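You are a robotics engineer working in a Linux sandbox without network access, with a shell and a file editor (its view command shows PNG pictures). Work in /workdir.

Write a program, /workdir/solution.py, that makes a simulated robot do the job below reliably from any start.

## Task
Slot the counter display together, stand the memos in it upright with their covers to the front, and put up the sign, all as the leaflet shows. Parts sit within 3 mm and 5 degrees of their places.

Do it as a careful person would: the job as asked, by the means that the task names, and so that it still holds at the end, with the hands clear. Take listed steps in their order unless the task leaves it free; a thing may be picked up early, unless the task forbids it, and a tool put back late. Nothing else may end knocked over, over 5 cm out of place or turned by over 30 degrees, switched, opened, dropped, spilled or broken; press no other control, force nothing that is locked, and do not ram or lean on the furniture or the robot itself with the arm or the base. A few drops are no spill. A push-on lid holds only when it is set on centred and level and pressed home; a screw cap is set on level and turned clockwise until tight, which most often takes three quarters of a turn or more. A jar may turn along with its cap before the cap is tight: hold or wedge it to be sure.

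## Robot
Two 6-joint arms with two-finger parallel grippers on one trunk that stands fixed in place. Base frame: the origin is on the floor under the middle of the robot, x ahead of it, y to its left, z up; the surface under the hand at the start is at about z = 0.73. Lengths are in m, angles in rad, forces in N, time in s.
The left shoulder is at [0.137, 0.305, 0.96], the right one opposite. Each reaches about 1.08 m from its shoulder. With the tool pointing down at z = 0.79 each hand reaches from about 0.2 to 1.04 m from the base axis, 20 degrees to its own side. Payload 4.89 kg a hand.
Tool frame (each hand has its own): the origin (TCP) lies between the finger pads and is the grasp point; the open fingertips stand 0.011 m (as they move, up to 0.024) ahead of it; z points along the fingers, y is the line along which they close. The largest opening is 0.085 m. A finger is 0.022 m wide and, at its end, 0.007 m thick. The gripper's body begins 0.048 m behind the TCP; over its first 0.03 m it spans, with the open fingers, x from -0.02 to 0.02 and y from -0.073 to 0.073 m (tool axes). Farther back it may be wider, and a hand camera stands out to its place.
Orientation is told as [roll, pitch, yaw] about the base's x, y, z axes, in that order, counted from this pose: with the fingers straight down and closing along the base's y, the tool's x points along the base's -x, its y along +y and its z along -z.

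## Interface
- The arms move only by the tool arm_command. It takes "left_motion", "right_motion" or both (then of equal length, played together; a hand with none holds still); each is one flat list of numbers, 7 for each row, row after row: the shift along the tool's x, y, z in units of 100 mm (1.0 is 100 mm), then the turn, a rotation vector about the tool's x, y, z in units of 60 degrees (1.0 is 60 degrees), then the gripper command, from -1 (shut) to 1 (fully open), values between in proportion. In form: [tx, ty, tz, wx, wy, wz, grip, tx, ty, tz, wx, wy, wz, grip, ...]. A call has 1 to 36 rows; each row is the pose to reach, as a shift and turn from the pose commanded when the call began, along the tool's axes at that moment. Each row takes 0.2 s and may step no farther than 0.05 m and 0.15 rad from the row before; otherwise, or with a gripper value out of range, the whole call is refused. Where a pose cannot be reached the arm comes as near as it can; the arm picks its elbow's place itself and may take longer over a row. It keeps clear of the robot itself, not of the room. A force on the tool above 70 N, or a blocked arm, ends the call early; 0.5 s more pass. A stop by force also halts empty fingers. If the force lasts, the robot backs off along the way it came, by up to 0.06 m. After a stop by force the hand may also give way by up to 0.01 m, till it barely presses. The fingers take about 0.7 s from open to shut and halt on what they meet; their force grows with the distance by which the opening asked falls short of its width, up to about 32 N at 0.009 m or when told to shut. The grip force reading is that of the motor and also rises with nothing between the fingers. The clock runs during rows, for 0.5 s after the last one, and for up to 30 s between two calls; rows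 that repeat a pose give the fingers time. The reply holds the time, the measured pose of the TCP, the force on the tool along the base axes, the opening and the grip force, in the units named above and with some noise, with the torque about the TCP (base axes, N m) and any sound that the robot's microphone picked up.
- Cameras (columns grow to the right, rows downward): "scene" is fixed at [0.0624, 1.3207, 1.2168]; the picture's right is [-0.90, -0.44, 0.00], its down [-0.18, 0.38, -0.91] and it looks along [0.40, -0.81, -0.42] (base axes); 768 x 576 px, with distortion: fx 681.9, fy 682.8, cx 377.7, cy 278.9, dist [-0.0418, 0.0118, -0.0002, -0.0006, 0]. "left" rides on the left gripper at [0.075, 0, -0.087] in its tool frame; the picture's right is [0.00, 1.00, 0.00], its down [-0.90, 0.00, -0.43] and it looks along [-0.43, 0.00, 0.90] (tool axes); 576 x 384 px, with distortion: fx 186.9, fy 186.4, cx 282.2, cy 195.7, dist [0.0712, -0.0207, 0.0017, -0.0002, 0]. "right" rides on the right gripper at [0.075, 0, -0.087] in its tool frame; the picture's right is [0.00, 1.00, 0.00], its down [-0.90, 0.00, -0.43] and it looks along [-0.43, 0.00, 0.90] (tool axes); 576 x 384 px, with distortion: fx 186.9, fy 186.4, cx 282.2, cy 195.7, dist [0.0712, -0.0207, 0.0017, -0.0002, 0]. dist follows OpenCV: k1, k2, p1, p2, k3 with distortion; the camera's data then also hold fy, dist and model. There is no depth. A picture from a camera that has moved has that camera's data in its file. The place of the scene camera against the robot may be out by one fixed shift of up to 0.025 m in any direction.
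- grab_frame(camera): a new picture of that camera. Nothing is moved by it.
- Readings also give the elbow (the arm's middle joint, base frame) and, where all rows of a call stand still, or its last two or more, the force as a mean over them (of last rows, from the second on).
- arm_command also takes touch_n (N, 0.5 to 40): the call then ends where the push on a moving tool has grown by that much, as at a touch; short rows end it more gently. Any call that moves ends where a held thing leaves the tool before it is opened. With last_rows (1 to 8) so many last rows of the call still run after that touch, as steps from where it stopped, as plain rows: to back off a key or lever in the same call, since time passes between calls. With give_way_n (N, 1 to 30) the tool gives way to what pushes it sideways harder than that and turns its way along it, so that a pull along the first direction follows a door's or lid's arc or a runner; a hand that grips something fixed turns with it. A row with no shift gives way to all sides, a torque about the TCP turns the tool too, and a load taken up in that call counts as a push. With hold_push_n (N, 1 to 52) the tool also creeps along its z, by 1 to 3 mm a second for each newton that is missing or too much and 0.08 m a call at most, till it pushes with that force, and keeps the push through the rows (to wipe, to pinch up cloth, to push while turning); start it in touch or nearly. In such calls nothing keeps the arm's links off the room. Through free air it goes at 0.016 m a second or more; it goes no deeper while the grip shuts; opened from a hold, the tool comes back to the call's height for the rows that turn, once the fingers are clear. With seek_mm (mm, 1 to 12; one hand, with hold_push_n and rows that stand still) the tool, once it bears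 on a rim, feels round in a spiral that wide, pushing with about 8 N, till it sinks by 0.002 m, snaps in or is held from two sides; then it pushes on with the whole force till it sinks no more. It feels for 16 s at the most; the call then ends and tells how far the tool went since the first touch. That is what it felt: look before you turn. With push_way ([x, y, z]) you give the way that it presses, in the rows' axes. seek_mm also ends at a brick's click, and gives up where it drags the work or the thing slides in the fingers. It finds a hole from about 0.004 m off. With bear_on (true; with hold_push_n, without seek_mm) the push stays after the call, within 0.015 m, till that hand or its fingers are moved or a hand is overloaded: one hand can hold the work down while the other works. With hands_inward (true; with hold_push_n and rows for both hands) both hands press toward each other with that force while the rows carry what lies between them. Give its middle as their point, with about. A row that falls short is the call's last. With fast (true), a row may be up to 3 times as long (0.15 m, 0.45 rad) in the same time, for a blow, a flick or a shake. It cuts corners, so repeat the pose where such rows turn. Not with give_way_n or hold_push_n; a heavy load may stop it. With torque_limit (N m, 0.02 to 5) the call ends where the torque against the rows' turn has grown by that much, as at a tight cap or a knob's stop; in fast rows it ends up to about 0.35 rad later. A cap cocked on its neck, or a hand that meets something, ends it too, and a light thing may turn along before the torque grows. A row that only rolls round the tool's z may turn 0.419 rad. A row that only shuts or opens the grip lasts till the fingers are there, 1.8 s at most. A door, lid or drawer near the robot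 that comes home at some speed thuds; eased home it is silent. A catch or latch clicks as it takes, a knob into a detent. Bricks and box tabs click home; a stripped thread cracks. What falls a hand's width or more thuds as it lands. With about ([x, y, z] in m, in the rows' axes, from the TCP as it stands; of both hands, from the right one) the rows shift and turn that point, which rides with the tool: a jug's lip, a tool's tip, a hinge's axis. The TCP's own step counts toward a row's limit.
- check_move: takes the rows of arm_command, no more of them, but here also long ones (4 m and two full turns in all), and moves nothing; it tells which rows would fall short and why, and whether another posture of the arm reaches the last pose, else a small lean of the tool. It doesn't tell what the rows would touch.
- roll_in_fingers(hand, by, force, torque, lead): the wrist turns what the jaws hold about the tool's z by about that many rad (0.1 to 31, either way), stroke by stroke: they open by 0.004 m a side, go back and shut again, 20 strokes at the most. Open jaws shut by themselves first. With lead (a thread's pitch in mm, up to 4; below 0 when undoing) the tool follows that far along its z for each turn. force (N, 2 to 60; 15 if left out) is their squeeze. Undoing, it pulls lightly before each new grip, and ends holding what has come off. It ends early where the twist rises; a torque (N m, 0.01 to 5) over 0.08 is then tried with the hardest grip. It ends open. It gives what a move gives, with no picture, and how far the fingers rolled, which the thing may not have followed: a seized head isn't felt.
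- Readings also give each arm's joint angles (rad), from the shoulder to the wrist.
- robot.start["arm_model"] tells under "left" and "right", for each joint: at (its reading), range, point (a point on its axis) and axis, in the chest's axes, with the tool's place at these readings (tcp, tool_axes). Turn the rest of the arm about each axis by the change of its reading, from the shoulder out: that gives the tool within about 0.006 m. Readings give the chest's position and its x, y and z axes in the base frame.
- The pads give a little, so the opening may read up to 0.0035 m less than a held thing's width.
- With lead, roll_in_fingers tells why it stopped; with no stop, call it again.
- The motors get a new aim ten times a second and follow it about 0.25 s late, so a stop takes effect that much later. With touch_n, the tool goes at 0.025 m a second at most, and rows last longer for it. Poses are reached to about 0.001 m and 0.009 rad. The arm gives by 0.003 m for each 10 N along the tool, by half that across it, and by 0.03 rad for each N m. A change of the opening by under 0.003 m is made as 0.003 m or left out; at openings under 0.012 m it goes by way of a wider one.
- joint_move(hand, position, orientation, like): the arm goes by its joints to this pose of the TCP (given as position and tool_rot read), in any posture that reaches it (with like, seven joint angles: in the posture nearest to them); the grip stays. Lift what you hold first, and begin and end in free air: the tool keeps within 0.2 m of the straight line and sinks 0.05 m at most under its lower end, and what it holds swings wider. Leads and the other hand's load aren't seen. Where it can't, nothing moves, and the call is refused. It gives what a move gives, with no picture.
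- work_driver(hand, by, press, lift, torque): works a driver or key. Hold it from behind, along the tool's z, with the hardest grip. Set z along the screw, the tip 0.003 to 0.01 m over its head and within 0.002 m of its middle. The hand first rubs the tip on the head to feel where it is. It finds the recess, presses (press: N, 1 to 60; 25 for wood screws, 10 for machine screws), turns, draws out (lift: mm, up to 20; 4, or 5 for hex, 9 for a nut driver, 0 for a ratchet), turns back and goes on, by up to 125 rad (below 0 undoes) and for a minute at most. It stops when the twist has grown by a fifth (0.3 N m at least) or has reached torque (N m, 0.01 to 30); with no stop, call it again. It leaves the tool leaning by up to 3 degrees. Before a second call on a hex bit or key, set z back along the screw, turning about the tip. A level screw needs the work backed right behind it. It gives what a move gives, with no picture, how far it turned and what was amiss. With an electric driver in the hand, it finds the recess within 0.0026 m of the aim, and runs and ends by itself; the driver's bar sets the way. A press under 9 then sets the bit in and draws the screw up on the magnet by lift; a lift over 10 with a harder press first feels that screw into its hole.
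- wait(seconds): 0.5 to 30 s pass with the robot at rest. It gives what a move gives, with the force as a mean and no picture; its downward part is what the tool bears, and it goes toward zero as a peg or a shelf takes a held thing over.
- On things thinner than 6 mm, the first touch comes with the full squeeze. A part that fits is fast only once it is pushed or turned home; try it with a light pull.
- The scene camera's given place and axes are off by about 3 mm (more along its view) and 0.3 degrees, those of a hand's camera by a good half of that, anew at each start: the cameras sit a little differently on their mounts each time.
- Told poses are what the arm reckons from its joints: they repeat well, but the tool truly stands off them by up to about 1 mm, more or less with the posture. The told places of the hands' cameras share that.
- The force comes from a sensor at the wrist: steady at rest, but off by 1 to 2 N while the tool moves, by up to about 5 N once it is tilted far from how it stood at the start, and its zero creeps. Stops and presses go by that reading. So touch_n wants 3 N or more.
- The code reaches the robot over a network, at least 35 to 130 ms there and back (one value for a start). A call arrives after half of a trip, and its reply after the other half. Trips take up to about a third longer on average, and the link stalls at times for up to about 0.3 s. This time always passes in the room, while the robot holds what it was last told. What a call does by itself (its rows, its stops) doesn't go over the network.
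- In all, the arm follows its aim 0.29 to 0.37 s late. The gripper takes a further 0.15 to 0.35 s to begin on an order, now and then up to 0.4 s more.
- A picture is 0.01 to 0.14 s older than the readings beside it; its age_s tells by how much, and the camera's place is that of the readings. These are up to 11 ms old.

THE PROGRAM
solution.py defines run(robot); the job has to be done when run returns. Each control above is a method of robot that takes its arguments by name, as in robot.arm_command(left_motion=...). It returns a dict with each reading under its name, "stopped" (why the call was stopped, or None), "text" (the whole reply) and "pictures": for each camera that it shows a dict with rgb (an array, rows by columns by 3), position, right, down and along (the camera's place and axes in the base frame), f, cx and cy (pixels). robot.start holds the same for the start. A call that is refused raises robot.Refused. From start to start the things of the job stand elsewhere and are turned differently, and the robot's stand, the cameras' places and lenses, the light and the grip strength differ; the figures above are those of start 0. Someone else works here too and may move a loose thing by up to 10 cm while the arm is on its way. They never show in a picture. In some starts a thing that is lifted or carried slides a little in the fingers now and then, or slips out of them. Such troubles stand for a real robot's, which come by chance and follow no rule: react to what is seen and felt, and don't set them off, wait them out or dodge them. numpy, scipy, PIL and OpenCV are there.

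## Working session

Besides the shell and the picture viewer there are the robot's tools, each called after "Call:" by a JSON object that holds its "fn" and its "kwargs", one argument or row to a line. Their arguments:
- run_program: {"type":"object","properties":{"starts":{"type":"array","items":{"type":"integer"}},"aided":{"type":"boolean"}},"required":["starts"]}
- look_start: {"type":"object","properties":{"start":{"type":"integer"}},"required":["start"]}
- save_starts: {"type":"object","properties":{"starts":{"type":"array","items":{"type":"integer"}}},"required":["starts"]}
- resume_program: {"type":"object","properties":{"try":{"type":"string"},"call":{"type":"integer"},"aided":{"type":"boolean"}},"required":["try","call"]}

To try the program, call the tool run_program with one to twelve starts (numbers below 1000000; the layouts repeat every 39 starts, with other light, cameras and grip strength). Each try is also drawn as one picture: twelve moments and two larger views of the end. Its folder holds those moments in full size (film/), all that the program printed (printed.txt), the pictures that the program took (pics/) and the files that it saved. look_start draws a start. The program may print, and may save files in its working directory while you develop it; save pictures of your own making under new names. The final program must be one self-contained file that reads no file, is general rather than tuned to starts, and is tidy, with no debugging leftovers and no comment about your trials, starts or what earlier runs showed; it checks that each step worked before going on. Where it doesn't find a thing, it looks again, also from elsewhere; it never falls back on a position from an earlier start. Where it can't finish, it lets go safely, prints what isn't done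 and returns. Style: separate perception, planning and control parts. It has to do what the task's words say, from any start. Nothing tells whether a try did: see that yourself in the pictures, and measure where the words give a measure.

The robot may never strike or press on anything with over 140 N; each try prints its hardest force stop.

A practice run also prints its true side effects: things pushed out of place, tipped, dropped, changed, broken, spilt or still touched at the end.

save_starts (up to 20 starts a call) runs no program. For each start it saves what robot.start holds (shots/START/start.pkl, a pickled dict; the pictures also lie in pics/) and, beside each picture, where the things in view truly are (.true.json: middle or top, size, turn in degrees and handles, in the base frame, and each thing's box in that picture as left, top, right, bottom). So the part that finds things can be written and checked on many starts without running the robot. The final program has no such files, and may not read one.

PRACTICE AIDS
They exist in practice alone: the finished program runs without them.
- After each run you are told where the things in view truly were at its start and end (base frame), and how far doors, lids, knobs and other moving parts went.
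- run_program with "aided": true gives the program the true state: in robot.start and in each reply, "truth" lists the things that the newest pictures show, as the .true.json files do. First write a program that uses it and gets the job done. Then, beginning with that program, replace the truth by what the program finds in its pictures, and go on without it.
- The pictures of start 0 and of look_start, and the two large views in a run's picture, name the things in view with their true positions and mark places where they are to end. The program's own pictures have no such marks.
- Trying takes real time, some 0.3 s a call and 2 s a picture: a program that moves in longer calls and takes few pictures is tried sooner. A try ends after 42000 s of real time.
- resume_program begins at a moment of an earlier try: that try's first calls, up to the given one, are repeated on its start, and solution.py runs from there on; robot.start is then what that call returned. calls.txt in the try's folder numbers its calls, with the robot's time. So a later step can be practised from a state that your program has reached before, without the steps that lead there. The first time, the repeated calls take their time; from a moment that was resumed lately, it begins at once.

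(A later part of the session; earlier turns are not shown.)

```bash
cd /workdir && cat src/d_survey.py src/e_scene.py
```

```text
def ramp(value, low, high):
    return np.clip((value - low) / (high - low), 0, 1)


def colour_shares(hues):
    """How much each pixel looks like each of the kit's colours, up to 1. Dark means darker than what is round it."""
    light, red, yellow = np.moveaxis(hues, -1, 0)
    round_about = cv2.GaussianBlur(hues, (0, 0), 8)[..., 0]
    wood = ramp(yellow, 0.1, 0.2) * ramp(red, 0.02, 0.1) * ramp(red + yellow, 1.0, 0.8)
    teal, purple = ramp(red, -0.1, -0.3), ramp(yellow, -0.1, -0.22) * ramp(red, -0.1, 0.0)
    orange = ramp(red + yellow, 0.65, 0.85) * ramp(yellow, 0.2, 0.35) * ramp(red, 0.2, 0.3)
    return {"wood": wood, "walnut": wood * ramp(light, 0.15, -0.45), "birch": wood * ramp(light, -1.0, -0.6),
            "teal": teal, "purple": purple, "orange": orange, "cover": np.maximum.reduce([teal, purple, orange]),
            "crimson": ramp(red - yellow, 0.35, 0.6) * ramp(red, 0.4, 0.6), "yellow": ramp(yellow - red, 0.35, 0.6),
            "plain": ramp(np.hypot(red, yellow), 0.25, 0.12), "dark": np.clip((round_about - light) / 0.2, -1, 1)}


class Survey:
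    """What several views agree on at each spot of level planes over the table."""

    CELL = 0.004

    def __init__(self, views, low, high):
        self.views, self.layers = views, {}
        self.low = np.array(low[:2], float)
        self.size = 2 * np.ceil((np.array(high[:2]) - self.low) / self.CELL / 2).astype(int)

    def layer(self, height):
        level = round(height / self.CELL)
        if level not in self.layers:
            spots = self.low + (2 * np.stack(np.indices(self.size // 2), -1) + 0.5) * self.CELL
            points = np.insert(spots, 2, TABLE_Z + level * self.CELL, axis=-1)
            sums, weights = {}, 0.1
            for view in self.views:
                looks, weight = self._looks(view, points)
                sums = {name: sums.get(name, 0) + weight * look for name, look in looks.items()}
                weights = weights + weight
            self.layers[level] = {name: (total / weights).astype(np.float32) for name, total in sums.items()}
        return self.layers[level]

    def _looks(self, view, points):
        def to_cells(image):
            return cv2.resize(image, tuple(self.size[::-1].tolist()), interpolation=cv2.INTER_AREA)

        sight = view.pose[:3, 3] - points
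        seen = view.sees(points.reshape(-1, 3), Boxes()).reshape(points.shape[:2])
        sharp = np.minimum(1, view.focal[0] * 0.0025 * sight[..., 2] / (sight ** 2).sum(-1)).clip(0) ** 2
        weight = to_cells(cv2.erode(seen.astype(np.float32), np.ones((3, 3))) * sharp)
        fine = cv2.resize(view.project(points).astype(np.float32), None, fx=4, fy=4)
        hues = view.sample(view.hues, fine)
        dx, dy = (cv2.Sobel(hues, cv2.CV_32F, *order, scale=1 / 8) for order in ((0, 1), (1, 0)))
        xx, yy, xy = (cv2.GaussianBlur((a * b).sum(-1), (0, 0), 1.0) for a, b in ((dx, dx), (dy, dy), (dx, dy)))
        energy = xx + yy + 0.04 ** 2
        looks = {"cos": to_cells((yy - xx) / energy), "sin": to_cells(-2 * xy / energy)}
        return {**colour_shares(to_cells(hues)), **looks}, weight

    def places(self, members, count, yaws):
        """The likeliest poses, each with its score, of a group of (shape, pose within the group)."""
        marks = [(look, carry(T, points), weight / len(points), heading(T))
                 for shape, T in members for look, points, weight in shape.marks]
        total = sum(max(weight, 0) * len(points) for _, points, weight, _ in marks)
        pad = int(max(norm(points[:, :2], axis=1).max() for _, points, _, _ in marks) / self.CELL) + 2
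        found = []
        for yaw in yaws:
            score = np.zeros(self.size, np.float32)
            for look, points, weight, turn in marks:
                layer, twice = self.layer(points[0, 2]), 2 * (yaw + turn)
                image = layer[look] if look != "edge" else cv2.addWeighted(
                    layer["cos"], np.cos(twice), layer["sin"], np.sin(twice), 0)
                image = cv2.copyMakeBorder(image * np.float32(weight / total), *[pad] * 4, cv2.BORDER_CONSTANT)
                for i, j in np.round(carry(standing(0, 0, 0, yaw), points)[:, :2] / self.CELL).astype(int) + pad:
                    score += image[i:i + self.size[0], j:j + self.size[1]]
            peaks = np.argwhere((score == cv2.dilate(score, np.ones((7, 7)))) & (score > 0.6 * score.max()))
            found += [(score[tuple(at)], *(self.low + at * self.CELL), yaw) for at in peaks]
        best = []
        for score, x, y, yaw in sorted(found, reverse=True):
            if all(np.hypot(x - b[1], y - b[2]) > 0.025 or abs(wrap(yaw - b[3])) > 15 * DEG for b in best):
                best.append((score, x, y, yaw))
            if len(best) == count:
                break
        return [(score, standing(x, y, TABLE_Z, yaw)) for score, x, y, yaw in best]


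class Scene:
    """What is known of the things on the table, and the ways to bring that up to date from pictures."""

    ON_TABLE = spread(3, 3, 0, 0, 0, 1)
    AREA = (0.05, -0.7), (1.35, 1.2)
    STANDS = (RAIL_RACK, LONG_RACK, SHORT_RACK, UPRIGHT_RACK, BASE, LEAFLET)

    def __init__(self):
        self.bodies = []
        self.stands = {}
        self.fitter = Fitter(self.bodies)
        self.least_share = {shape: 0.18 if shape is LEAFLET else 0.3 for shape in self.STANDS}
        self.good_share = dict.fromkeys(self.STANDS, 0.42)

    def group(self, root):
        """A stand, followed by what it carries."""
        return [root] + [b for b in self.bodies if root in b.lineage()[1:]]

    def borne_out(self, views, root):
        """How well the views show a stand with what it carries, leaving out the white rails, which glare hides."""
        return self.fitter.match(views, [b for b in self.group(root) if b.shape is not RAIL])

    def obstacles(self, without=()):
        return Boxes.join(b.boxes for b in self.bodies if b not in without)

    def unused(self):
        """The parts that are not yet in the display."""
        return [b for b in self.bodies if b not in self.stands.values() and b.parent is not self.stands[BASE]]

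    def skyline(self):
        """The height of the tallest thing of the kit that stands on the table."""
        stands = [root for root in self.stands.values() if root.shape is not LEAFLET]
        return max([b.boxes.corners()[:, 2].max() for root in stands for b in self.group(root)], default=TABLE_Z)

    def footprint(self, further=()):
        """The outline round all stands, inside which there is sure to be table, and round further points."""
        corners = np.concatenate([np.reshape(further, (-1, 3))] + [root.boxes.corners() for root in self.stands.values()])
        return cv2.convexHull(corners[:, :2].astype(np.float32))

    def forget(self):
        self.bodies.clear()
        self.stands.clear()

    def discover(self, views, enough):
        """Look for the stands that are still missing: the racks, the base and the leaflet."""
        survey = Survey(views, *self.AREA)
        for shape in self.STANDS:
            if shape not in self.stands:
                root = Body(shape, np.eye(4))
                members = [root] + [Body(part, seat, root, RACK_PLAY[part]) for part, seat in RACK_SEATS.get(shape, [])]
                if self.place(members, survey, np.arange(0, 360, 4) * DEG, enough):
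                    self.stands[shape] = root
                    self.bodies += members
        return len(self.stands) == len(self.STANDS)

    def find_again(self, views, root):
        """Look for a stand round the place where it was last seen."""
        middle, yaws = root.pose[:2, 3], heading(root.pose) + np.arange(-60, 61, 3) * DEG
        return self.place(self.group(root), Survey(views, middle - 0.34, middle + 0.34), yaws, 0.6)

    def place(self, members, survey, yaws, enough):
        """Put a stand, with what it carries, where the survey's pictures show it best, if that scores enough."""
        root, others = members[0], self.obstacles(members)
        layout = [(b.shape, inv(root.pose) @ b.pose) for b in members]
        scored = []
        before = root.local
        for colours, root.local in survey.places(layout, 14, yaws):
            if len(scored) < 6 and root.boxes.gap(others) > -0.012:
                views = nearest_views(survey.views, root, 4)
                self.fitter.search(views, members, root, spread(12, 12, 0, 0, 0, 4), tries=1500)
                self.fitter.refine(views, members, {root: self.ON_TABLE}, widths=(1.5, 1.0))
                scored.append((self.fitter.match(views, members).share + 0.5 * colours, colours, root.local))
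        note('place', root.shape.name, *['%.2f/%.2f(%d,%d,%d)' % (s - c / 2, c, *(twist(T)[[0, 1, 5]] / [MM, MM, DEG])) for s, c, T in scored])
        score, _, best = max(scored, key=lambda entry: entry[0], default=(0, 0, before))
        root.local = best if score > enough else before
        return score > enough

    def fit(self, views, bodies, widths=(1.5, 1.0, 0.7, 0.7)):
        """Refine the bodies, and the cameras' mounts with them, each within its play."""
        movers = list(bodies) + [view.mount for view in views]
        plays = {m: self.ON_TABLE if m.play is None else m.play for m in movers}
        return self.fitter.refine(views, bodies, plays, {m: m.seat for m in movers if m.play is not None}, widths)

    def fit_all(self, views):
        """Refine everything at once, with the cameras' mounts taken anew."""
        for view in views:
            view.mount.local = view.mount.seat
        self.fit(views, self.bodies, (2.5, 2.0, 1.5))
        self.fit(views, self.bodies)

    def track(self, views, root, span=spread(10, 6, 0, 0, 0, 1.5)):
        """Bring a stand and what it carries up to date. False if the views do not show it where it was."""
        group = self.group(root)
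        before = {mover: mover.local for mover in group + [view.mount for view in views]}
        leading = [view for view in views if view.mount.firm] or views
        self.fitter.search(leading, group, root, span, tries=2500)
        for view in views:
            if view not in leading:
                self.fitter.search([view], group, view.mount, spread(3, 3, 3), tries=500)
        self.fit(views, group, (2.0, 1.5, 1.0, 0.7))
        match = self.borne_out(views, root)
        note('track', root.shape.name, *match, mm(inv(before[root]) @ root.local)[[0, 1, 5]], *[x for v in views[:3] for x in ('|', *self.fitter.match([v], group), mm(inv(v.mount.seat) @ v.mount.local)[:3].round(1))])
        if match.share < self.good_share[root.shape]:
            note('lost', root.shape.name, *match)
            for mover, local in before.items():
                mover.local = local
        return match.share >= self.good_share[root.shape]

    def locate(self, views, part, span, pivot=np.eye(4), others=(), floor=-np.inf):
        """Find a part within a span of where it is thought to be, or of one of the other poses given.

        It is moved far only if that fits better, and never under the floor, a height in its carrier's frame.
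        Returns the share of its edges that are borne out.
        """
        start, found = part.local, []
        for (k, part.local), searched in itertools.product(enumerate((start, *others)), (False, True)):
            if searched:
                self.fitter.search(views, [part], part, span, pivot)
            self.fitter.refine(views, [part], {part: part.play})
            sunk = ramp(floor - part.shape.boxes.at(part.local).corners()[:, 2].min(), 0.0015, 0.004)
            found.append((self.fitter.match(views, [part]).share - 0.04 * (searched + (k > 0)) - sunk, part.local))
        share, part.local = max(found, key=lambda entry: entry[0])
        note('locate', part.shape.name, *[s for s, T in found], mm(inv(start) @ part.local), *['%.2f/%d' % self.fitter.match([v], [part]) for v in views])
        return share

    def out_of_place(self, views):
        """The stands, with their shares of edges borne out, that the views should show well but do not."""
        matches = {root: self.borne_out(views, root) for root in self.stands.values()}
        note('stands', *['%.2f/%d' % m for m in matches.values()])
        return [(root, share) for root, (share, count) in matches.items()
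                if count > 100 and share < self.least_share[root.shape]]

    def align_camera(self, views):
        """Find how the scene camera truly stands, from those of its views that the arms hide least."""
        views = sorted(views, key=lambda view: self.fitter.match([view], self.bodies).count)[-2:]
        mount = views[0].mount
        self.fitter.search(views, self.bodies, mount, spread(30, 30, 30))
        self.fitter.refine(views, self.bodies, {mount: mount.play}, widths=(2, 1.5, 1, 0.7, 0.7))
        note('scene camera', mm(mount.local), *self.fitter.match(views, self.bodies))

    def face_hues(self, views, body, xs, side, zs):
        """For each view that faces it, a patch of one face of a part (x by z), not a number where hidden."""
        depth = side * (body.shape.boxes.halves[0, 1] / MM + 0.2)
        points = carry(body.pose, np.array(list(itertools.product(xs, [depth], zs))) * MM)
        for view in views:
            if side * body.pose[:3, 1] @ unit(view.pose[:3, 3] - points.mean(0)) > 0.15:
                hues = view.sample(view.hues, view.project(points))
                hues[~view.sees(points, self.obstacles([body]).grown(0.002))] = np.nan
                yield hues.reshape(len(xs), len(zs), 3)

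    def lettering(self, views, body, side):
        """How much lighter the line of a part's title is, on one of its faces, than the ground over and under it."""
        (xs, zs, aside), total, count = TITLES[body.shape], 0.0, 1
        for patch in self.face_hues(views, body, xs, side, zs):
            lines = patch[np.isfinite(patch).all((1, 2)), :, 0]
            light = lines.sum(0)
            total += (light[aside:-aside] - np.maximum(light[:-2 * aside], light[2 * aside:])).max().clip(0)
            count += len(lines)
        return total / count

    def backwards(self, views, body):
        """How much more a part's back looks like its front than its front does."""
        return self.lettering(views, body, 1) - self.lettering(views, body, -1)

    def read_memos(self, views):
        """Turn each memo so that its cover is the face with the title, and give it its colour.

        Where the two faces look much alike, its neighbours in the rack decide.
        """
        for rack in (self.stands[LONG_RACK], self.stands[SHORT_RACK]):
            memos = self.group(rack)[1:]
            doubts = [self.backwards(views, memo) for memo in memos]
            note('memo', np.array(doubts))
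            for memo, doubt in zip(memos, doubts + np.mean(doubts)):
                memo.seat = memo.local = memo.seat @ standing(0, 0, 0, np.pi * (doubt > 0))
            self.track(nearest_views(views, rack, 4), rack, spread(7, 2, 0, 0, 0, 1))
        memos, angles = [b for b in self.bodies if b.shape is MEMO], []
        for memo in memos:
            patches = [p.reshape(-1, 3) for side in (-1, 1)
                       for p in self.face_hues(views, memo, range(-24, 25, 6), side, range(84, 123, 4))]
            _, red, yellow = np.nanmedian(np.concatenate(patches + [np.zeros((1, 3))]), 0)
            angles.append(wrap(np.arctan2(yellow, red) - 70 * DEG))
        note('colours', np.sort(angles) / DEG + 70)
        for rank, k in enumerate(np.argsort(angles)):
            memos[k].colour = ("purple", "orange", "teal")[rank * 3 // len(memos)]

    def read_name_rail(self, views):
        """Turn the name rail so that its front is the face with the lettering."""
        rail = next(b for b in self.bodies if b.shape is NAME_RAIL)
        note('lettering', self.lettering(views, rail, -1), self.lettering(views, rail, 1))
        rail.seat = rail.local = rail.seat @ standing(0, 0, 0, np.pi * (self.backwards(views, rail) > 0.1))


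def align_hand_camera(view, tool):
    """Find how a hand's camera truly sits, from the open gripper in its picture and the tool's pose."""
    fitter, gripper, mount = Fitter([]), [Body(gripper_outline(), tool)], view.mount
    fitter.search([view], gripper, mount, spread(6, 6, 7), tries=40000)
    fitter.refine([view], gripper, {mount: mount.play}, {mount: mount.seat})
    note('fingers', mm(mount.local), *fitter.match([view], gripper))
    if fitter.match([view], gripper).share > 0.45:
        mount.seat, mount.play = mount.local, spread(0.2, 0.4, 0.3, 0.1, 0.08, 0.08)
    mount.local = mount.seat


def nearest_views(views, body, count):
    """The views that show a body largest."""
    points = body.boxes.corners()

    def size(view):
        return view.sees(points, Boxes()).mean() * view.focal[0] / norm(view.pose[:3, 3] - points.mean(0))

    return sorted(views, key=size, reverse=True)[:count]
```

```bash
cd /workdir && cat src/f_planning.py
```

```text
# ======================================================================================
# Planning
# ======================================================================================

# How a kind of part is handled, in millimetres: the spots (x, top, thickness) where it may be held,
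# how far the fingers reach down over it, their opening on the way in and on the way out, how far over
# its seat it may be let go, and the turns about the vertical with which it looks the same.
Handling = namedtuple("Handling", "spots overlaps approach release early turns")
RAIL_SPOTS = [(x, 40, 4) for x in (0, 11, -11, 22, -22, 66, -66, 77, -77, 88, -88, 99, -99, 110, -110)]
HANDLING = {
    BASE: Handling([(x, 72, 37) for x in (0, 15, -15)], (22,), 60, 60, 0, (0,)),
    UPRIGHT: Handling([(x, 106, 4) for x in (10, 19, 27)], (28, 20), 20, 16, 0, (0,)),
    NAME_RAIL: Handling(RAIL_SPOTS, (16, 12), 20, 14, 12, (0,)),
    RAIL: Handling(RAIL_SPOTS, (16, 12), 20, 14, 12, (0, np.pi)),
    MEMO: Handling([(x, 127, 8) for x in (0, 14, -12, 28, -22)], (25,), 24, 20, 0, (0,)),
    SIGN: Handling([(0, 122, 8), (22, 120, 2), (40, 120, 2)], (20, 14), 24, 20, 10, (0,)),
}

# How a kind of part goes into its seat. Heights are in millimetres over the seat.
#   slack: how exactly it is aimed, along and through its face    push: the force that ends its way down
#   halts: the heights at which it is looked at again             steer: the errors that are put right from there on
#   lifts: how often it is eased up a little when it sticks       engaged: the height under which it may be let go
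#   snug: whether it tends to stay high                           play, search: its play in the seat, and how far
#                                                                               round there it is looked for
Fit = namedtuple("Fit", "slack push halts steer lifts engaged snug play search")
UNSTEERED, LENGTHWISE, ALONG_FACE, IN_PLANE = np.array([[0, 0, 0, 0, 0, 0], [1, 0, 0, 0, 0, 0],
                                                        [1, 0, 0, 0, 1, 0], [1, 0, 1, 0, 1, 0]])
RAIL_FIT = Fit((0.5, 0.6), 9, (28, 14), LENGTHWISE, 0, 37, True,
               spread(0.3, 0.3, 0.5, 0.4, 0.15, 0.05), spread(0, 0, 20, 0, 4, 0))
FITS = {
    UPRIGHT: Fit((0.7, 0.4), 13, (45, 22, 11), ALONG_FACE, 3, 4.5, True,
                 spread(0.4, 0.3, 0.5, 0.5, 0.3, 0.3), spread(6, 0, 12, 0, 7, 0)),
    NAME_RAIL: RAIL_FIT,
    RAIL: RAIL_FIT,
    MEMO: Fit((0.6, 0.9), 4, (28,), ALONG_FACE, 0, 2.5, False,
              spread(1, 2, 0.5, 2, 0.3, 1), spread(0, 4, 12, 5, 5, 0)),
    SIGN: Fit((0.5, 0.5), 7, (14,), UNSTEERED, 0, 14, False,
              spread(0.4, 0.4, 0.7, 1, 1, 3), spread(0, 0, 14, 3, 3, 0)),
}

Pick = namedtuple("Pick", "hand part grasp")
Setting = namedtuple("Setting", "seat early")


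def pointing(place, yaw=0.0, tilt=0.0):
    """A tool pose with the fingers down, then tilted forward, then turned about the vertical."""
    return standing(*place, yaw) @ pose(turn=(0, -tilt, 0)) @ pose(turn=FINGERS_DOWN)


def squared(part):
    """A part's pose as the fingers will have it: they square it up to its seat, except within its own plane."""
    lean = twist(inv(part.seat) @ part.local)
    return part.parent.pose @ part.seat @ untwist(lean * IN_PLANE) if part.parent else part.pose


def raised(T, *heights):
    """A pose, or each of several, at these heights over where it is."""
    return np.array([shifted(T, height * UP) for height in heights])


def backed(T, *distances):
    """A tool pose, or each of several, drawn back along its fingers by these distances."""
    return np.array([T @ pose((0, 0, -distance)) for distance in distances])


@lru_cache(maxsize=None)
def grasps(shape):
    """Ways to hold a part by its faces from above: their costs, and the tool's poses in the part's frame."""
    how, costs, poses = HANDLING[shape], [], []
    for (x, z, thickness), overlap, tilt, flip in itertools.product(how.spots, how.overlaps, range(-52, 53, 4), (0, np.pi)):
        costs.append(abs(tilt) / 10 + abs(x - how.spots[0][0]) / 30 + (how.overlaps[0] - overlap) / 4)
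        top = pointing((x * MM, TOP_STEP_Y * MM * (shape is BASE), z * MM), flip, tilt * DEG)
        poses.append(top @ pose((0, 0, (overlap - finger_tip(thickness * MM)) * MM)))
    return np.array(costs), np.array(poses)


class Step:
    """One step of the leaflet: a kind of part and its seat in the base's frame.

    Entry is the height over its seat at which the part first meets the display as it then stands.
    """

    def __init__(self, name, shape, colour, seat, entry, display):
        self.name, self.shape, self.colour = name, shape, colour
        self.seat, self.entry, self.display = seat, entry, display
        self.part, self.origin, self.home, self.picks = None, None, seat, []
        self.stuck = self.done = False

    def way_in(self, height):
        """The part's pose at a height over its seat, in the seat's frame.

        An upright leans forward and slides down the back of its slot, so as to clear the low ledge in front.
        """
        if self.shape is not UPRIGHT:
            return pose(height * UP)
        heel = 36.5 * MM * X
        back = np.interp(height / MM, (0, 5, 40, 58), (0, 1, 1, -1)) * MM
        lean = np.interp(height / MM, (0.5, 6), (0, -1.5)) * DEG
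        return pose(heel + back * X + height * UP, lean * Y) @ pose(-heel)

    def release_heights(self, tools, obstacles, margin):
        """How far over these tool poses the part must be let go for the fingers to have room; else infinite."""
        how = HANDLING[self.shape]
        fingers = gripper_boxes(how.release * MM)
        clear, early = np.ones(len(tools), bool), np.full(len(tools), np.inf)
        for height in np.r_[np.linspace(self.entry + 0.012, 0.02, 4), np.arange(16, -1, -2) * MM]:
            clear[clear] = fingers.gaps_at(shifted(tools[clear], height * UP), obstacles, 2 * margin) > margin
            early[clear] = height
        return np.where(early <= how.early * MM, early, np.inf)

    @cached_property
    def grasps(self):
        """Those grasps, with their costs, that leave the hand room at the seat."""
        costs, holds = grasps(self.shape)
        costs = costs + self.release_heights(self.seat @ holds, self.display, 0.0012) / 0.006
        return costs[costs < np.inf], holds[costs < np.inf]


def leaflet_steps():
    """The leaflet's steps in their order."""
    rows = [(f"upright {k + 1}", UPRIGHT, None, (x, 0, 4), 90, 68) for k, x in enumerate(SLOTS_X)]
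    rows += [(f"rail {k}" if k else "name rail", RAIL if k else NAME_RAIL, None, (0, y, z), 0, 36)
             for k, (y, z) in enumerate(RAILS_YZ)]
    rows += [(f"{colour} memo of row {k + 1}", MEMO, colour, (x, y, z), 0, min(70, 112 - z))
             for k, (y, z) in enumerate(POCKETS_YZ) for x, colour in zip(POCKETS_X, COLUMNS)]
    rows += [("sign", SIGN, None, SIGN_XYZ, 0, 26)]
    steps, display = [], BASE.boxes
    for name, shape, colour, place, yaw, entry in rows:
        steps.append(Step(name, shape, colour, standing(*np.array(place) * MM, yaw * DEG), entry * MM, display))
        display = Boxes.join([display, shape.boxes.at(steps[-1].seat)])
    return steps


class Paths:
    """Reach, clearance and routes for the arms."""

    RESTS = {"left": (0.34, 0.58, 1.16), "right": (0.36, -0.56, 1.16)}
    ROOM = Boxes.drawn((0, 1600, -1200, 1400, 600, 1000 * TABLE_Z), (-300, 170, -500, 500, 0, 900))
    MAST = np.array([-0.05, 0.0])

    def __init__(self, scene, hands):
        self.scene, self.hands = scene, hands

    def other(self, hand):
        return self.hands[hand is self.hands[0]]

    def rest(self, hand):
        return pointing(self.RESTS[hand.side])

    def obstacles(self, hand, without=(), beside=None):
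        """What a hand must avoid while the other one is at a given pose, or else at rest."""
        other = self.other(hand)
        beside = self.rest(other) if beside is None else beside
        return Boxes.join([self.scene.obstacles(without), other.boxes(0.008, 0.008, beside)])

    def strain(self, hand, poses):
        """How awkward a way through poses (the first axis) is for an arm; infinite if it is out of reach."""
        q, limits = hand.arm.joints(poses), hand.arm.limits
        spare, elbow = np.minimum(q - limits[:, 0], limits[:, 1] - q).min((0, -1)), q[..., 2].min(0)
        lean, room = abs(hand.arm.lean(q)).max(0), hand.arm.room(q, self.MAST).min(0)
        possible = (spare > 0.06) & (elbow > 0.14) & (lean < 1.2) & (room > 0.112) & (np.ptp(q[..., 5], axis=0) < 1)
        cost = 6 * ramp(elbow, 0.7, -0.3) + 8 * ramp(elbow, 0.28, 0.14) + 3 * ramp(spare, 0.3, 0.06) + ramp(lean, 0.8, 1.2)
        return np.where(possible, cost, np.inf)

    def is_clear(self, hand, poses, tool, obstacles, margin):
        """Whether, at these poses, tool and arm keep off the obstacles and the robot, and off each other."""
        q = hand.arm.joints(poses)
        links, into_tool = hand.arm.links(q), inv(poses).reshape(-1, 1, 4, 4)
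        own_arm = Boxes(into_tool @ links.frames.reshape(-1, 6, 4, 4)[:, :4], links.halves.reshape(-1, 6, 3)[:, :4])
        return (tool.at(poses).gap(Boxes.join([obstacles, self.ROOM]), 2 * margin) > margin
                and links.gap(obstacles, 0.02) > 0.008 and hand.arm.room(q, self.MAST).min() > 0.106
                and own_arm.gap(tool, 0.02) > min(0.003 + 2 * margin, 0.012))

    def highest(self, hand, T, height):
        """The pose raised by as much of the height as the arm can reach."""
        while height > 0 and self.strain(hand, raised(T, height)) > 8:
            height -= 0.004
        return shifted(T, max(height, 0) * UP)

    def ladder(self, hand, T, tool, obstacles):
        """Postures that rise from a pose through free room, drawing in where the arm is too short or roofed over."""
        rungs = [T]
        while rungs[-1][2, 3] < 1.25 and len(rungs) < 60:
            inward = unit((hand.arm.foot - rungs[-1][:3, 3]) * (1, 1, 0))
            steps = (shifted(rungs[-1], 0.012 * UP + pull * MM * inward) for pull in sorted(range(-12, 40, 3), key=abs))
            rung = next((T for T in steps if self.strain(hand, T[None]) < 11), None)
            if rung is None or not self.is_clear(hand, rung, tool, obstacles, 0.0003):
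                rung = shifted(rungs[-1], 0.012 * inward)
                if self.strain(hand, rung[None]) > 11 or not self.is_clear(hand, rung, tool, obstacles, 0.015):
                    break
            rungs.append(rung)
        return list(hand.arm.joints(np.array(rungs)))

    def route(self, hand, goal):
        """Joint postures that lead a hand, with its load, to a pose through free room; or None."""
        tool, obstacles = hand.tool(), self.obstacles(hand, [hand.load], self.other(hand).pose)
        up, down = self.ladder(hand, hand.aim, tool, obstacles), self.ladder(hand, goal, tool, obstacles)
        overhead = Boxes.join([obstacles, self.ROOM.at(pose((0, 0, self.scene.skyline() - TABLE_Z - 0.015)))])
        middle = hand.arm.tool((up[0] + down[0]) / 2)[:3, 3] - hand.arm.foot
        inside = hand.arm.foot + 0.5 * unit(middle * (1, 1, 0)) + (1.2 - hand.arm.foot[2]) * UP
        detour = hand.arm.joints(pointing(inside))

        def is_free(postures, boxes, margin):
            ways = [np.linspace(a, b, int(abs(b - a) @ (1.0, 0.9, 0.5, 0.3, 0.3, 0.15) / 0.015) + 2)
                    for a, b in zip(postures, postures[1:])]
            poses = hand.arm.tool(np.concatenate(ways))
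            return (tool.at(poses).gap(Boxes.join([boxes, self.ROOM]), 2 * margin) > margin
                    and self.is_clear(hand, poses, tool, obstacles, 0.001))

        for boxes, margin in ((overhead, 0.03), (obstacles, 0.03), (obstacles, 0.012), (obstacles, 0.004)):
            free = [[k for k, q in enumerate(rungs) if is_free([q, q], boxes, margin)] for rungs in (up, down)]
            pairs = sorted(itertools.product(*(sorted(set(ks[::4] + ks[-1:])) for ks in free)), key=sum)
            for by_detour, (i, j) in itertools.product((False, True), pairs):
                between = [np.r_[detour[:5], q[5]] for q in (up[i], down[j])] if by_detour else []
                if is_free([up[i], *between, down[j]], boxes, margin):
                    return up[1:i + 1] + between + down[j::-1]
        return None

    def viewpoints(self, hand, points, distances, worth, obstacles):
        """Costs and tool poses, best first, from which a hand's camera frames the points.

        Worth tells, from 0 to 1, how good a place for the camera is.
        """
        middle = (points.min(0) + points.max(0)) / 2
        cameras = np.concatenate([pose(middle) @ OUTLOOKS @ pose((0, 0, -distance)) for distance in distances])
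        tools, eyes = cameras @ pose(-CAMERA_PLACE), cameras[:, 0, :3, 3]
        x, y, z = np.moveaxis((points - eyes[:, None])[:, None] @ cameras[..., :3, :3], -1, 0)
        framed = ((abs(y) < 1.1 * z) & (-0.55 * z < x) & (x < 0.33 * z)).mean(-1)
        costs = self.strain(hand, tools[None]) + 10 * (1 - framed) + 0.2 * abs(hand.arm.joints(tools) - hand.joints)[..., 5]
        known = self.scene.footprint([*self.RESTS.values(), *(each.arm.foot for each in self.hands)])
        for k, wrist in enumerate((cameras[:, 0] @ (0, 0, -0.15, 1))[:, :2].tolist()):
            usable = (costs[k] < 14).any() and cv2.pointPolygonTest(known, wrist, True) > -0.06
            costs[k] += -4 * np.log(worth(eyes[k]) + 0.01) if usable else np.inf
        costs, tools = np.nan_to_num(costs, nan=np.inf).ravel(), tools.reshape(-1, 4, 4)
        for k in np.argsort(costs)[:min(400, (costs < 22).sum())]:
            if self.is_clear(hand, tools[k], hand.tool(), obstacles, 0.03):
                yield costs[k], tools[k]

    def overview(self, points, toward, distance):
        """A hand and a tool pose whose camera sees the points from about the given direction; or None."""
        middle, options = (points.min(0) + points.max(0)) / 2, []
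        for hand in [hand for hand in self.hands if hand.load] or self.hands:
            found = self.viewpoints(hand, points, (distance,), lambda eye: (0.5 + unit(eye - middle) @ unit(toward) / 2) ** 6,
                                    self.obstacles(hand, [hand.load]))
            options += [(cost + (hand.duty is RESTING), hand, T) for cost, T in itertools.islice(found, 1)]
        return min(options, key=lambda option: option[0])[1:] if options else None

    def watch_route(self, worker, part, poses, tools):
        """A route for the other hand to a good view of a part's face, while part and worker go through poses."""
        helper, things = self.other(worker), self.scene.obstacles([part])
        outline = part.shape.edges[::len(part.shape.edges) // 30, 0]
        stages = [(carry(T, outline), Boxes.join([things, worker.boxes(0.001, 0.005, tool)])) for T, tool in zip(poses, tools)]

        def worth(eye):
            sight = eye - stages[-1][0].mean(0)
            seen = np.mean([~hiding.hide(eye, points + 0.003 * unit(sight)) for points, hiding in stages])
            return seen * abs(unit(sight) @ poses[0][:3, 1]) * 0.2 / norm(sight)

        found = self.viewpoints(helper, np.concatenate([points for points, _ in stages]), (0.2, 0.26, 0.34), worth,
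                                Boxes.join([self.scene.obstacles(), worker.boxes(0.025, 0.03, tools)]))
        routes = (self.route(helper, T) for _, T in itertools.islice(found, 6))
        return next((route for route in routes if route), None)


class Planner(Paths):
    """Chooses where the base stands, and which hand holds which part in what way."""

    HANDOVER = 9.0
    HOPELESS = 40.0
    LIFT = 0.036

    def seat_strain(self, hand, step, base_poses, holds):
        return self.strain(hand, raised(base_poses @ step.seat @ holds, 0, step.entry + 0.008))

    def can_take(self, pick):
        way_in = raised(squared(pick.part) @ pick.grasp, 0, 0.5 * self.LIFT, self.LIFT)
        fingers = gripper_boxes(HANDLING[pick.part.shape].approach * MM)
        return self.is_clear(pick.hand, way_in, fingers, self.obstacles(pick.hand, [pick.part]), 0.0015)

    def setting(self, pick, step, margin=0.0003, seats=()):
        """How a part that is held like this goes to the step's seat, or to one of those given; None if it cannot."""
        base, options = self.scene.stands[BASE].pose, []
        for seat in seats or [step.seat @ standing(0, 0, 0, turn) for turn in HANDLING[step.shape].turns]:
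            home, obstacles = base @ seat @ pick.grasp, self.obstacles(pick.hand, [pick.part])
            early = step.release_heights(home[None], obstacles, margin)[0]
            way = raised(home, min(early, step.entry), step.entry + 0.008)
            cost = self.strain(pick.hand, way) + early / 0.006
            if cost < np.inf and self.is_clear(pick.hand, way, gripper_boxes(0.008), obstacles, margin):
                options.append((cost, Setting(seat, early)))
        return min(options, key=lambda option: option[0])[1] if options else None

    def fetch(self, step, parts):
        """The best way to take one of these parts so that it gets to the step's seat; or None.

        Grasps like those already tried for this step count as worse.
        """
        base, options = self.scene.stands[BASE].pose, []
        for part, hand in itertools.product(parts, self.hands):
            habit = 1.5 * (hand.duty is not WORKING) - abs(part.seat[1, 3]) / 0.05
            costs, holds = step.grasps
            costs = costs + self.seat_strain(hand, step, base, holds)
            ways = [(costs, standing(0, 0, 0, turn) @ holds, True) for turn in HANDLING[step.shape].turns]
            costs, holds = grasps(step.shape)
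            for costs, holds, direct in ways + [(costs + self.HANDOVER, holds, False)]:
                costs = costs + habit + self.strain(hand, raised(squared(part) @ holds, 0, self.LIFT))
                costs += 1.5 * sum(norm(holds - pick.grasp, axis=(1, 2)) < 0.3 for pick in step.picks if pick.hand is hand)
                options += [(costs[k], Pick(hand, part, holds[k]), direct) for k in np.nonzero(costs < np.inf)[0]]
        meetings = 0
        for _, pick, direct in sorted(options, key=lambda option: option[0]):
            if (direct or meetings < 12) and self.can_take(pick):
                meetings += not direct
                if self.setting(pick, step, 0.0012) if direct else self.meeting(pick, step):
                    return pick
        return None

    def pressing(self, part, x, depth):
        """A hand and a tool pose with the shut fingertips across a part's top, near a spot along it, to go so deep."""
        tips, options = gripper_boxes(0), []
        ways = list(itertools.product(HANDLING[part.shape].spots, range(-48, 49, 8), (-30, 0, 30, 150, 180, 210)))
        tools = np.array([part.pose @ pointing((spot * MM, 0, top * MM), yaw * DEG, tilt * DEG)
                          @ pose((-11 * MM * np.sign(tilt), 0, -finger_tip(0) * MM)) for (spot, top, _), tilt, yaw in ways])
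        costs = np.array([abs(spot - x / MM) / 20 + abs(tilt) / 12 + 2 * (yaw % 180 == 0) for (spot, _, _), tilt, yaw in ways])
        for hand in self.hands:
            effort = costs + self.strain(hand, raised(tools, -depth, 0.02)) + 3 * (hand.duty is not WORKING)
            effort += 0.3 * abs(hand.arm.joints(tools) - hand.joints)[:, 5]
            options += [(effort[k], hand, tools[k]) for k in np.nonzero(effort < np.inf)[0]]
        for _, hand, tool in sorted(options, key=lambda option: option[0]):
            beside = self.other(hand).pose if hand.duty is WORKING else None
            if self.is_clear(hand, raised(tool, -depth, 0, 0.02), tips, self.obstacles(hand, [part], beside), 0.0015):
                return hand, tool
        return None

    def meeting(self, pick, step):
        """Where a hand holds out its part, and how the other one takes it for the step's seat; or None."""
        giver, taker, shape = pick.hand, self.other(pick.hand), pick.part.shape
        fingers = gripper_boxes(HANDLING[shape].approach * MM)
        costs, holds = step.grasps
        costs = np.tile(costs + self.seat_strain(taker, step, self.scene.stands[BASE].pose, holds), len(HANDLING[shape].turns))
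        holds = np.concatenate([standing(0, 0, 0, turn) @ holds for turn in HANDLING[shape].turns])
        gaps = fingers.gaps_at(backed(holds, 0, 0.025, 0.05), fingers.at(backed(pick.grasp, 0, 0.025, 0.05)))
        costs = np.where(gaps.reshape(3, -1).min(0) > 0.024, costs, np.inf)
        places = itertools.product((0.55, 0.65, 0.75), np.arange(-0.2, 0.31, 0.1), (1.0, 1.06))
        middle = pose(-shape.boxes.corners().mean(0))
        poses = np.array([pose(place, turn) @ middle for place in places for turn in HELD_OUT])
        effort = self.strain(giver, backed(poses @ pick.grasp, 0, 0.05)) + 2 * (1 - poses[:, 2, 2])
        things = self.scene.obstacles([pick.part])
        for k in np.argsort(costs)[:min(8, (costs < np.inf).sum())]:
            taking = Pick(taker, pick.part, holds[k])
            if not self.setting(taking, step, 0.0012):
                continue
            total = effort + self.strain(taker, backed(poses @ holds[k], 0, 0.05))
            total += norm(poses[:, :2, 3] - self.scene.stands[BASE].pose[:2, 3], axis=1) / 0.2
            for T in poses[np.argsort(total)[:min(60, (total < np.inf).sum())]]:
                giving = backed(T @ pick.grasp, 0, 0.05)
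                beside = Boxes.join([things, giver.arm.links(giver.arm.joints(giving)).grown(0.03)])
                if (self.is_clear(giver, giving, Boxes.join([fingers, shape.boxes.at(inv(pick.grasp))]), things, 0.04)
                        and self.is_clear(taker, backed(T @ holds[k], 0, 0.05), fingers, beside, 0.01)):
                    return giving[0], taking
        return None

    def effort(self, steps, base_poses):
        """How hard the steps would be with the base at each of these poses."""
        parts, squares = self.scene.unused(), 0
        for step in steps:
            part = next((p for p in parts if (p.shape, p.colour) == (step.shape, step.colour)), None)
            parts = [p for p in parts if p is not part]
            least = np.full(len(base_poses), self.HOPELESS if part else 0.0)
            for hand in self.hands if part else ():
                costs, holds = step.grasps
                takes = [self.strain(hand, raised(part.pose @ standing(0, 0, 0, turn) @ holds, 0, self.LIFT))
                         for turn in HANDLING[step.shape].turns]
                costs = costs + np.minimum(np.min(takes, 0), self.HANDOVER)
                some = np.argsort(costs)[np.unique(np.geomspace(1, len(costs), 150).astype(int)) - 1]
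                seating = self.seat_strain(hand, step, base_poses[:, None], holds[some])
                least = np.minimum(least, (costs[some] + seating).min(1))
            squares = squares + least ** 2
        return np.sqrt(squares)

    def base_move(self, steps):
        """A grasp of the base and a pose near by where the steps are easier to reach; None if it stands well."""
        base, random = self.scene.stands[BASE], np.random.default_rng(0)
        group = self.scene.group(base)
        bulk = Boxes.join(b.boxes for b in group).at(inv(base.pose))
        others, table = self.scene.obstacles(group), self.scene.footprint()
        room = bulk.at(base.pose).gap(others) - 0.001

        def along(moves, share):
            return np.array([base.pose @ standing(x, y, 0, yaw) for x, y, yaw in share * moves]).reshape(-1, 4, 4)

        def rated(moves):
            for share, margin in ((1, 0.016), (0.5, 0.008), (0.25, 0.008), (0.75, 0.008)):
                moves = moves[bulk.gaps_at(along(moves, share), others, 0.02) > min(margin, room)]
            corners = [BASE.boxes.at(T).corners()[:8, :2].tolist() for T in along(moves, 1)]
            moves = moves[[all(cv2.pointPolygonTest(table, p, True) > -0.002 for p in ps) for ps in corners]][:150]
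            size = np.maximum(norm(moves[:, :2], axis=1) / 0.045, abs(moves[:, 2]) / (25 * DEG))
            return list(zip(self.effort(steps, along(moves, 1)) + 2.5 + size + 4 * (size > 1), map(tuple, moves)))

        as_it_is = self.effort(steps, base.pose[None])[0]
        if as_it_is < 9:
            return None
        scale, best = np.array([0.06, 0.06, 25 * DEG]), [(as_it_is, (0, 0, 0))]
        for shrink in (1, 0.5, 0.25, 0.12):
            seeds = np.array([move for _, move in best[:6]])
            best = sorted(best + rated(random.choice(seeds, 1500) + shrink * scale * random.normal(size=(1500, 3))))
        costs, holds = grasps(BASE)
        note('base move', as_it_is, best[0][0], np.array(best[0][1]) / [MM, MM, DEG])
        for effort, move in best[:40]:
            if effort >= as_it_is:
                break
            way = np.concatenate([along(np.array([move]), share) for share in (0, 0.33, 0.67, 1)])
            tools = np.concatenate([way, raised(way[[0, -1]], self.LIFT)[0]])[:, None] @ holds
            options = [(cost, hand, k) for hand in self.hands
                       for k, cost in enumerate(costs + self.strain(hand, tools)) if cost < 12]
            for _, hand, k in sorted(options, key=lambda option: option[0]):
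                pick, fingers = Pick(hand, base, holds[k]), gripper_boxes(HANDLING[BASE].approach * MM)
                if self.can_take(pick) and self.is_clear(hand, tools[:, k], fingers, self.obstacles(hand, group), 0.004):
                    return pick, way[-1]
        return None


HELD_OUT = [Rotation.from_euler("xyz", angles, degrees=True).as_matrix()
            for angles in itertools.product((0, -45, 45), (0, -25, 25, -50, 50), range(0, 360, 20))]


OUTLOOKS = np.array([[pointing((0, 0, 0), yaw * DEG, tilt * DEG) @ pose(turn=roll * DEG * Z) for roll in range(0, 360, 30)]
                     for tilt, every in ((0, 360), (15, 30), (30, 20), (45, 15), (60, 15), (72, 15))
                     for yaw in range(0, 360, every)])
```

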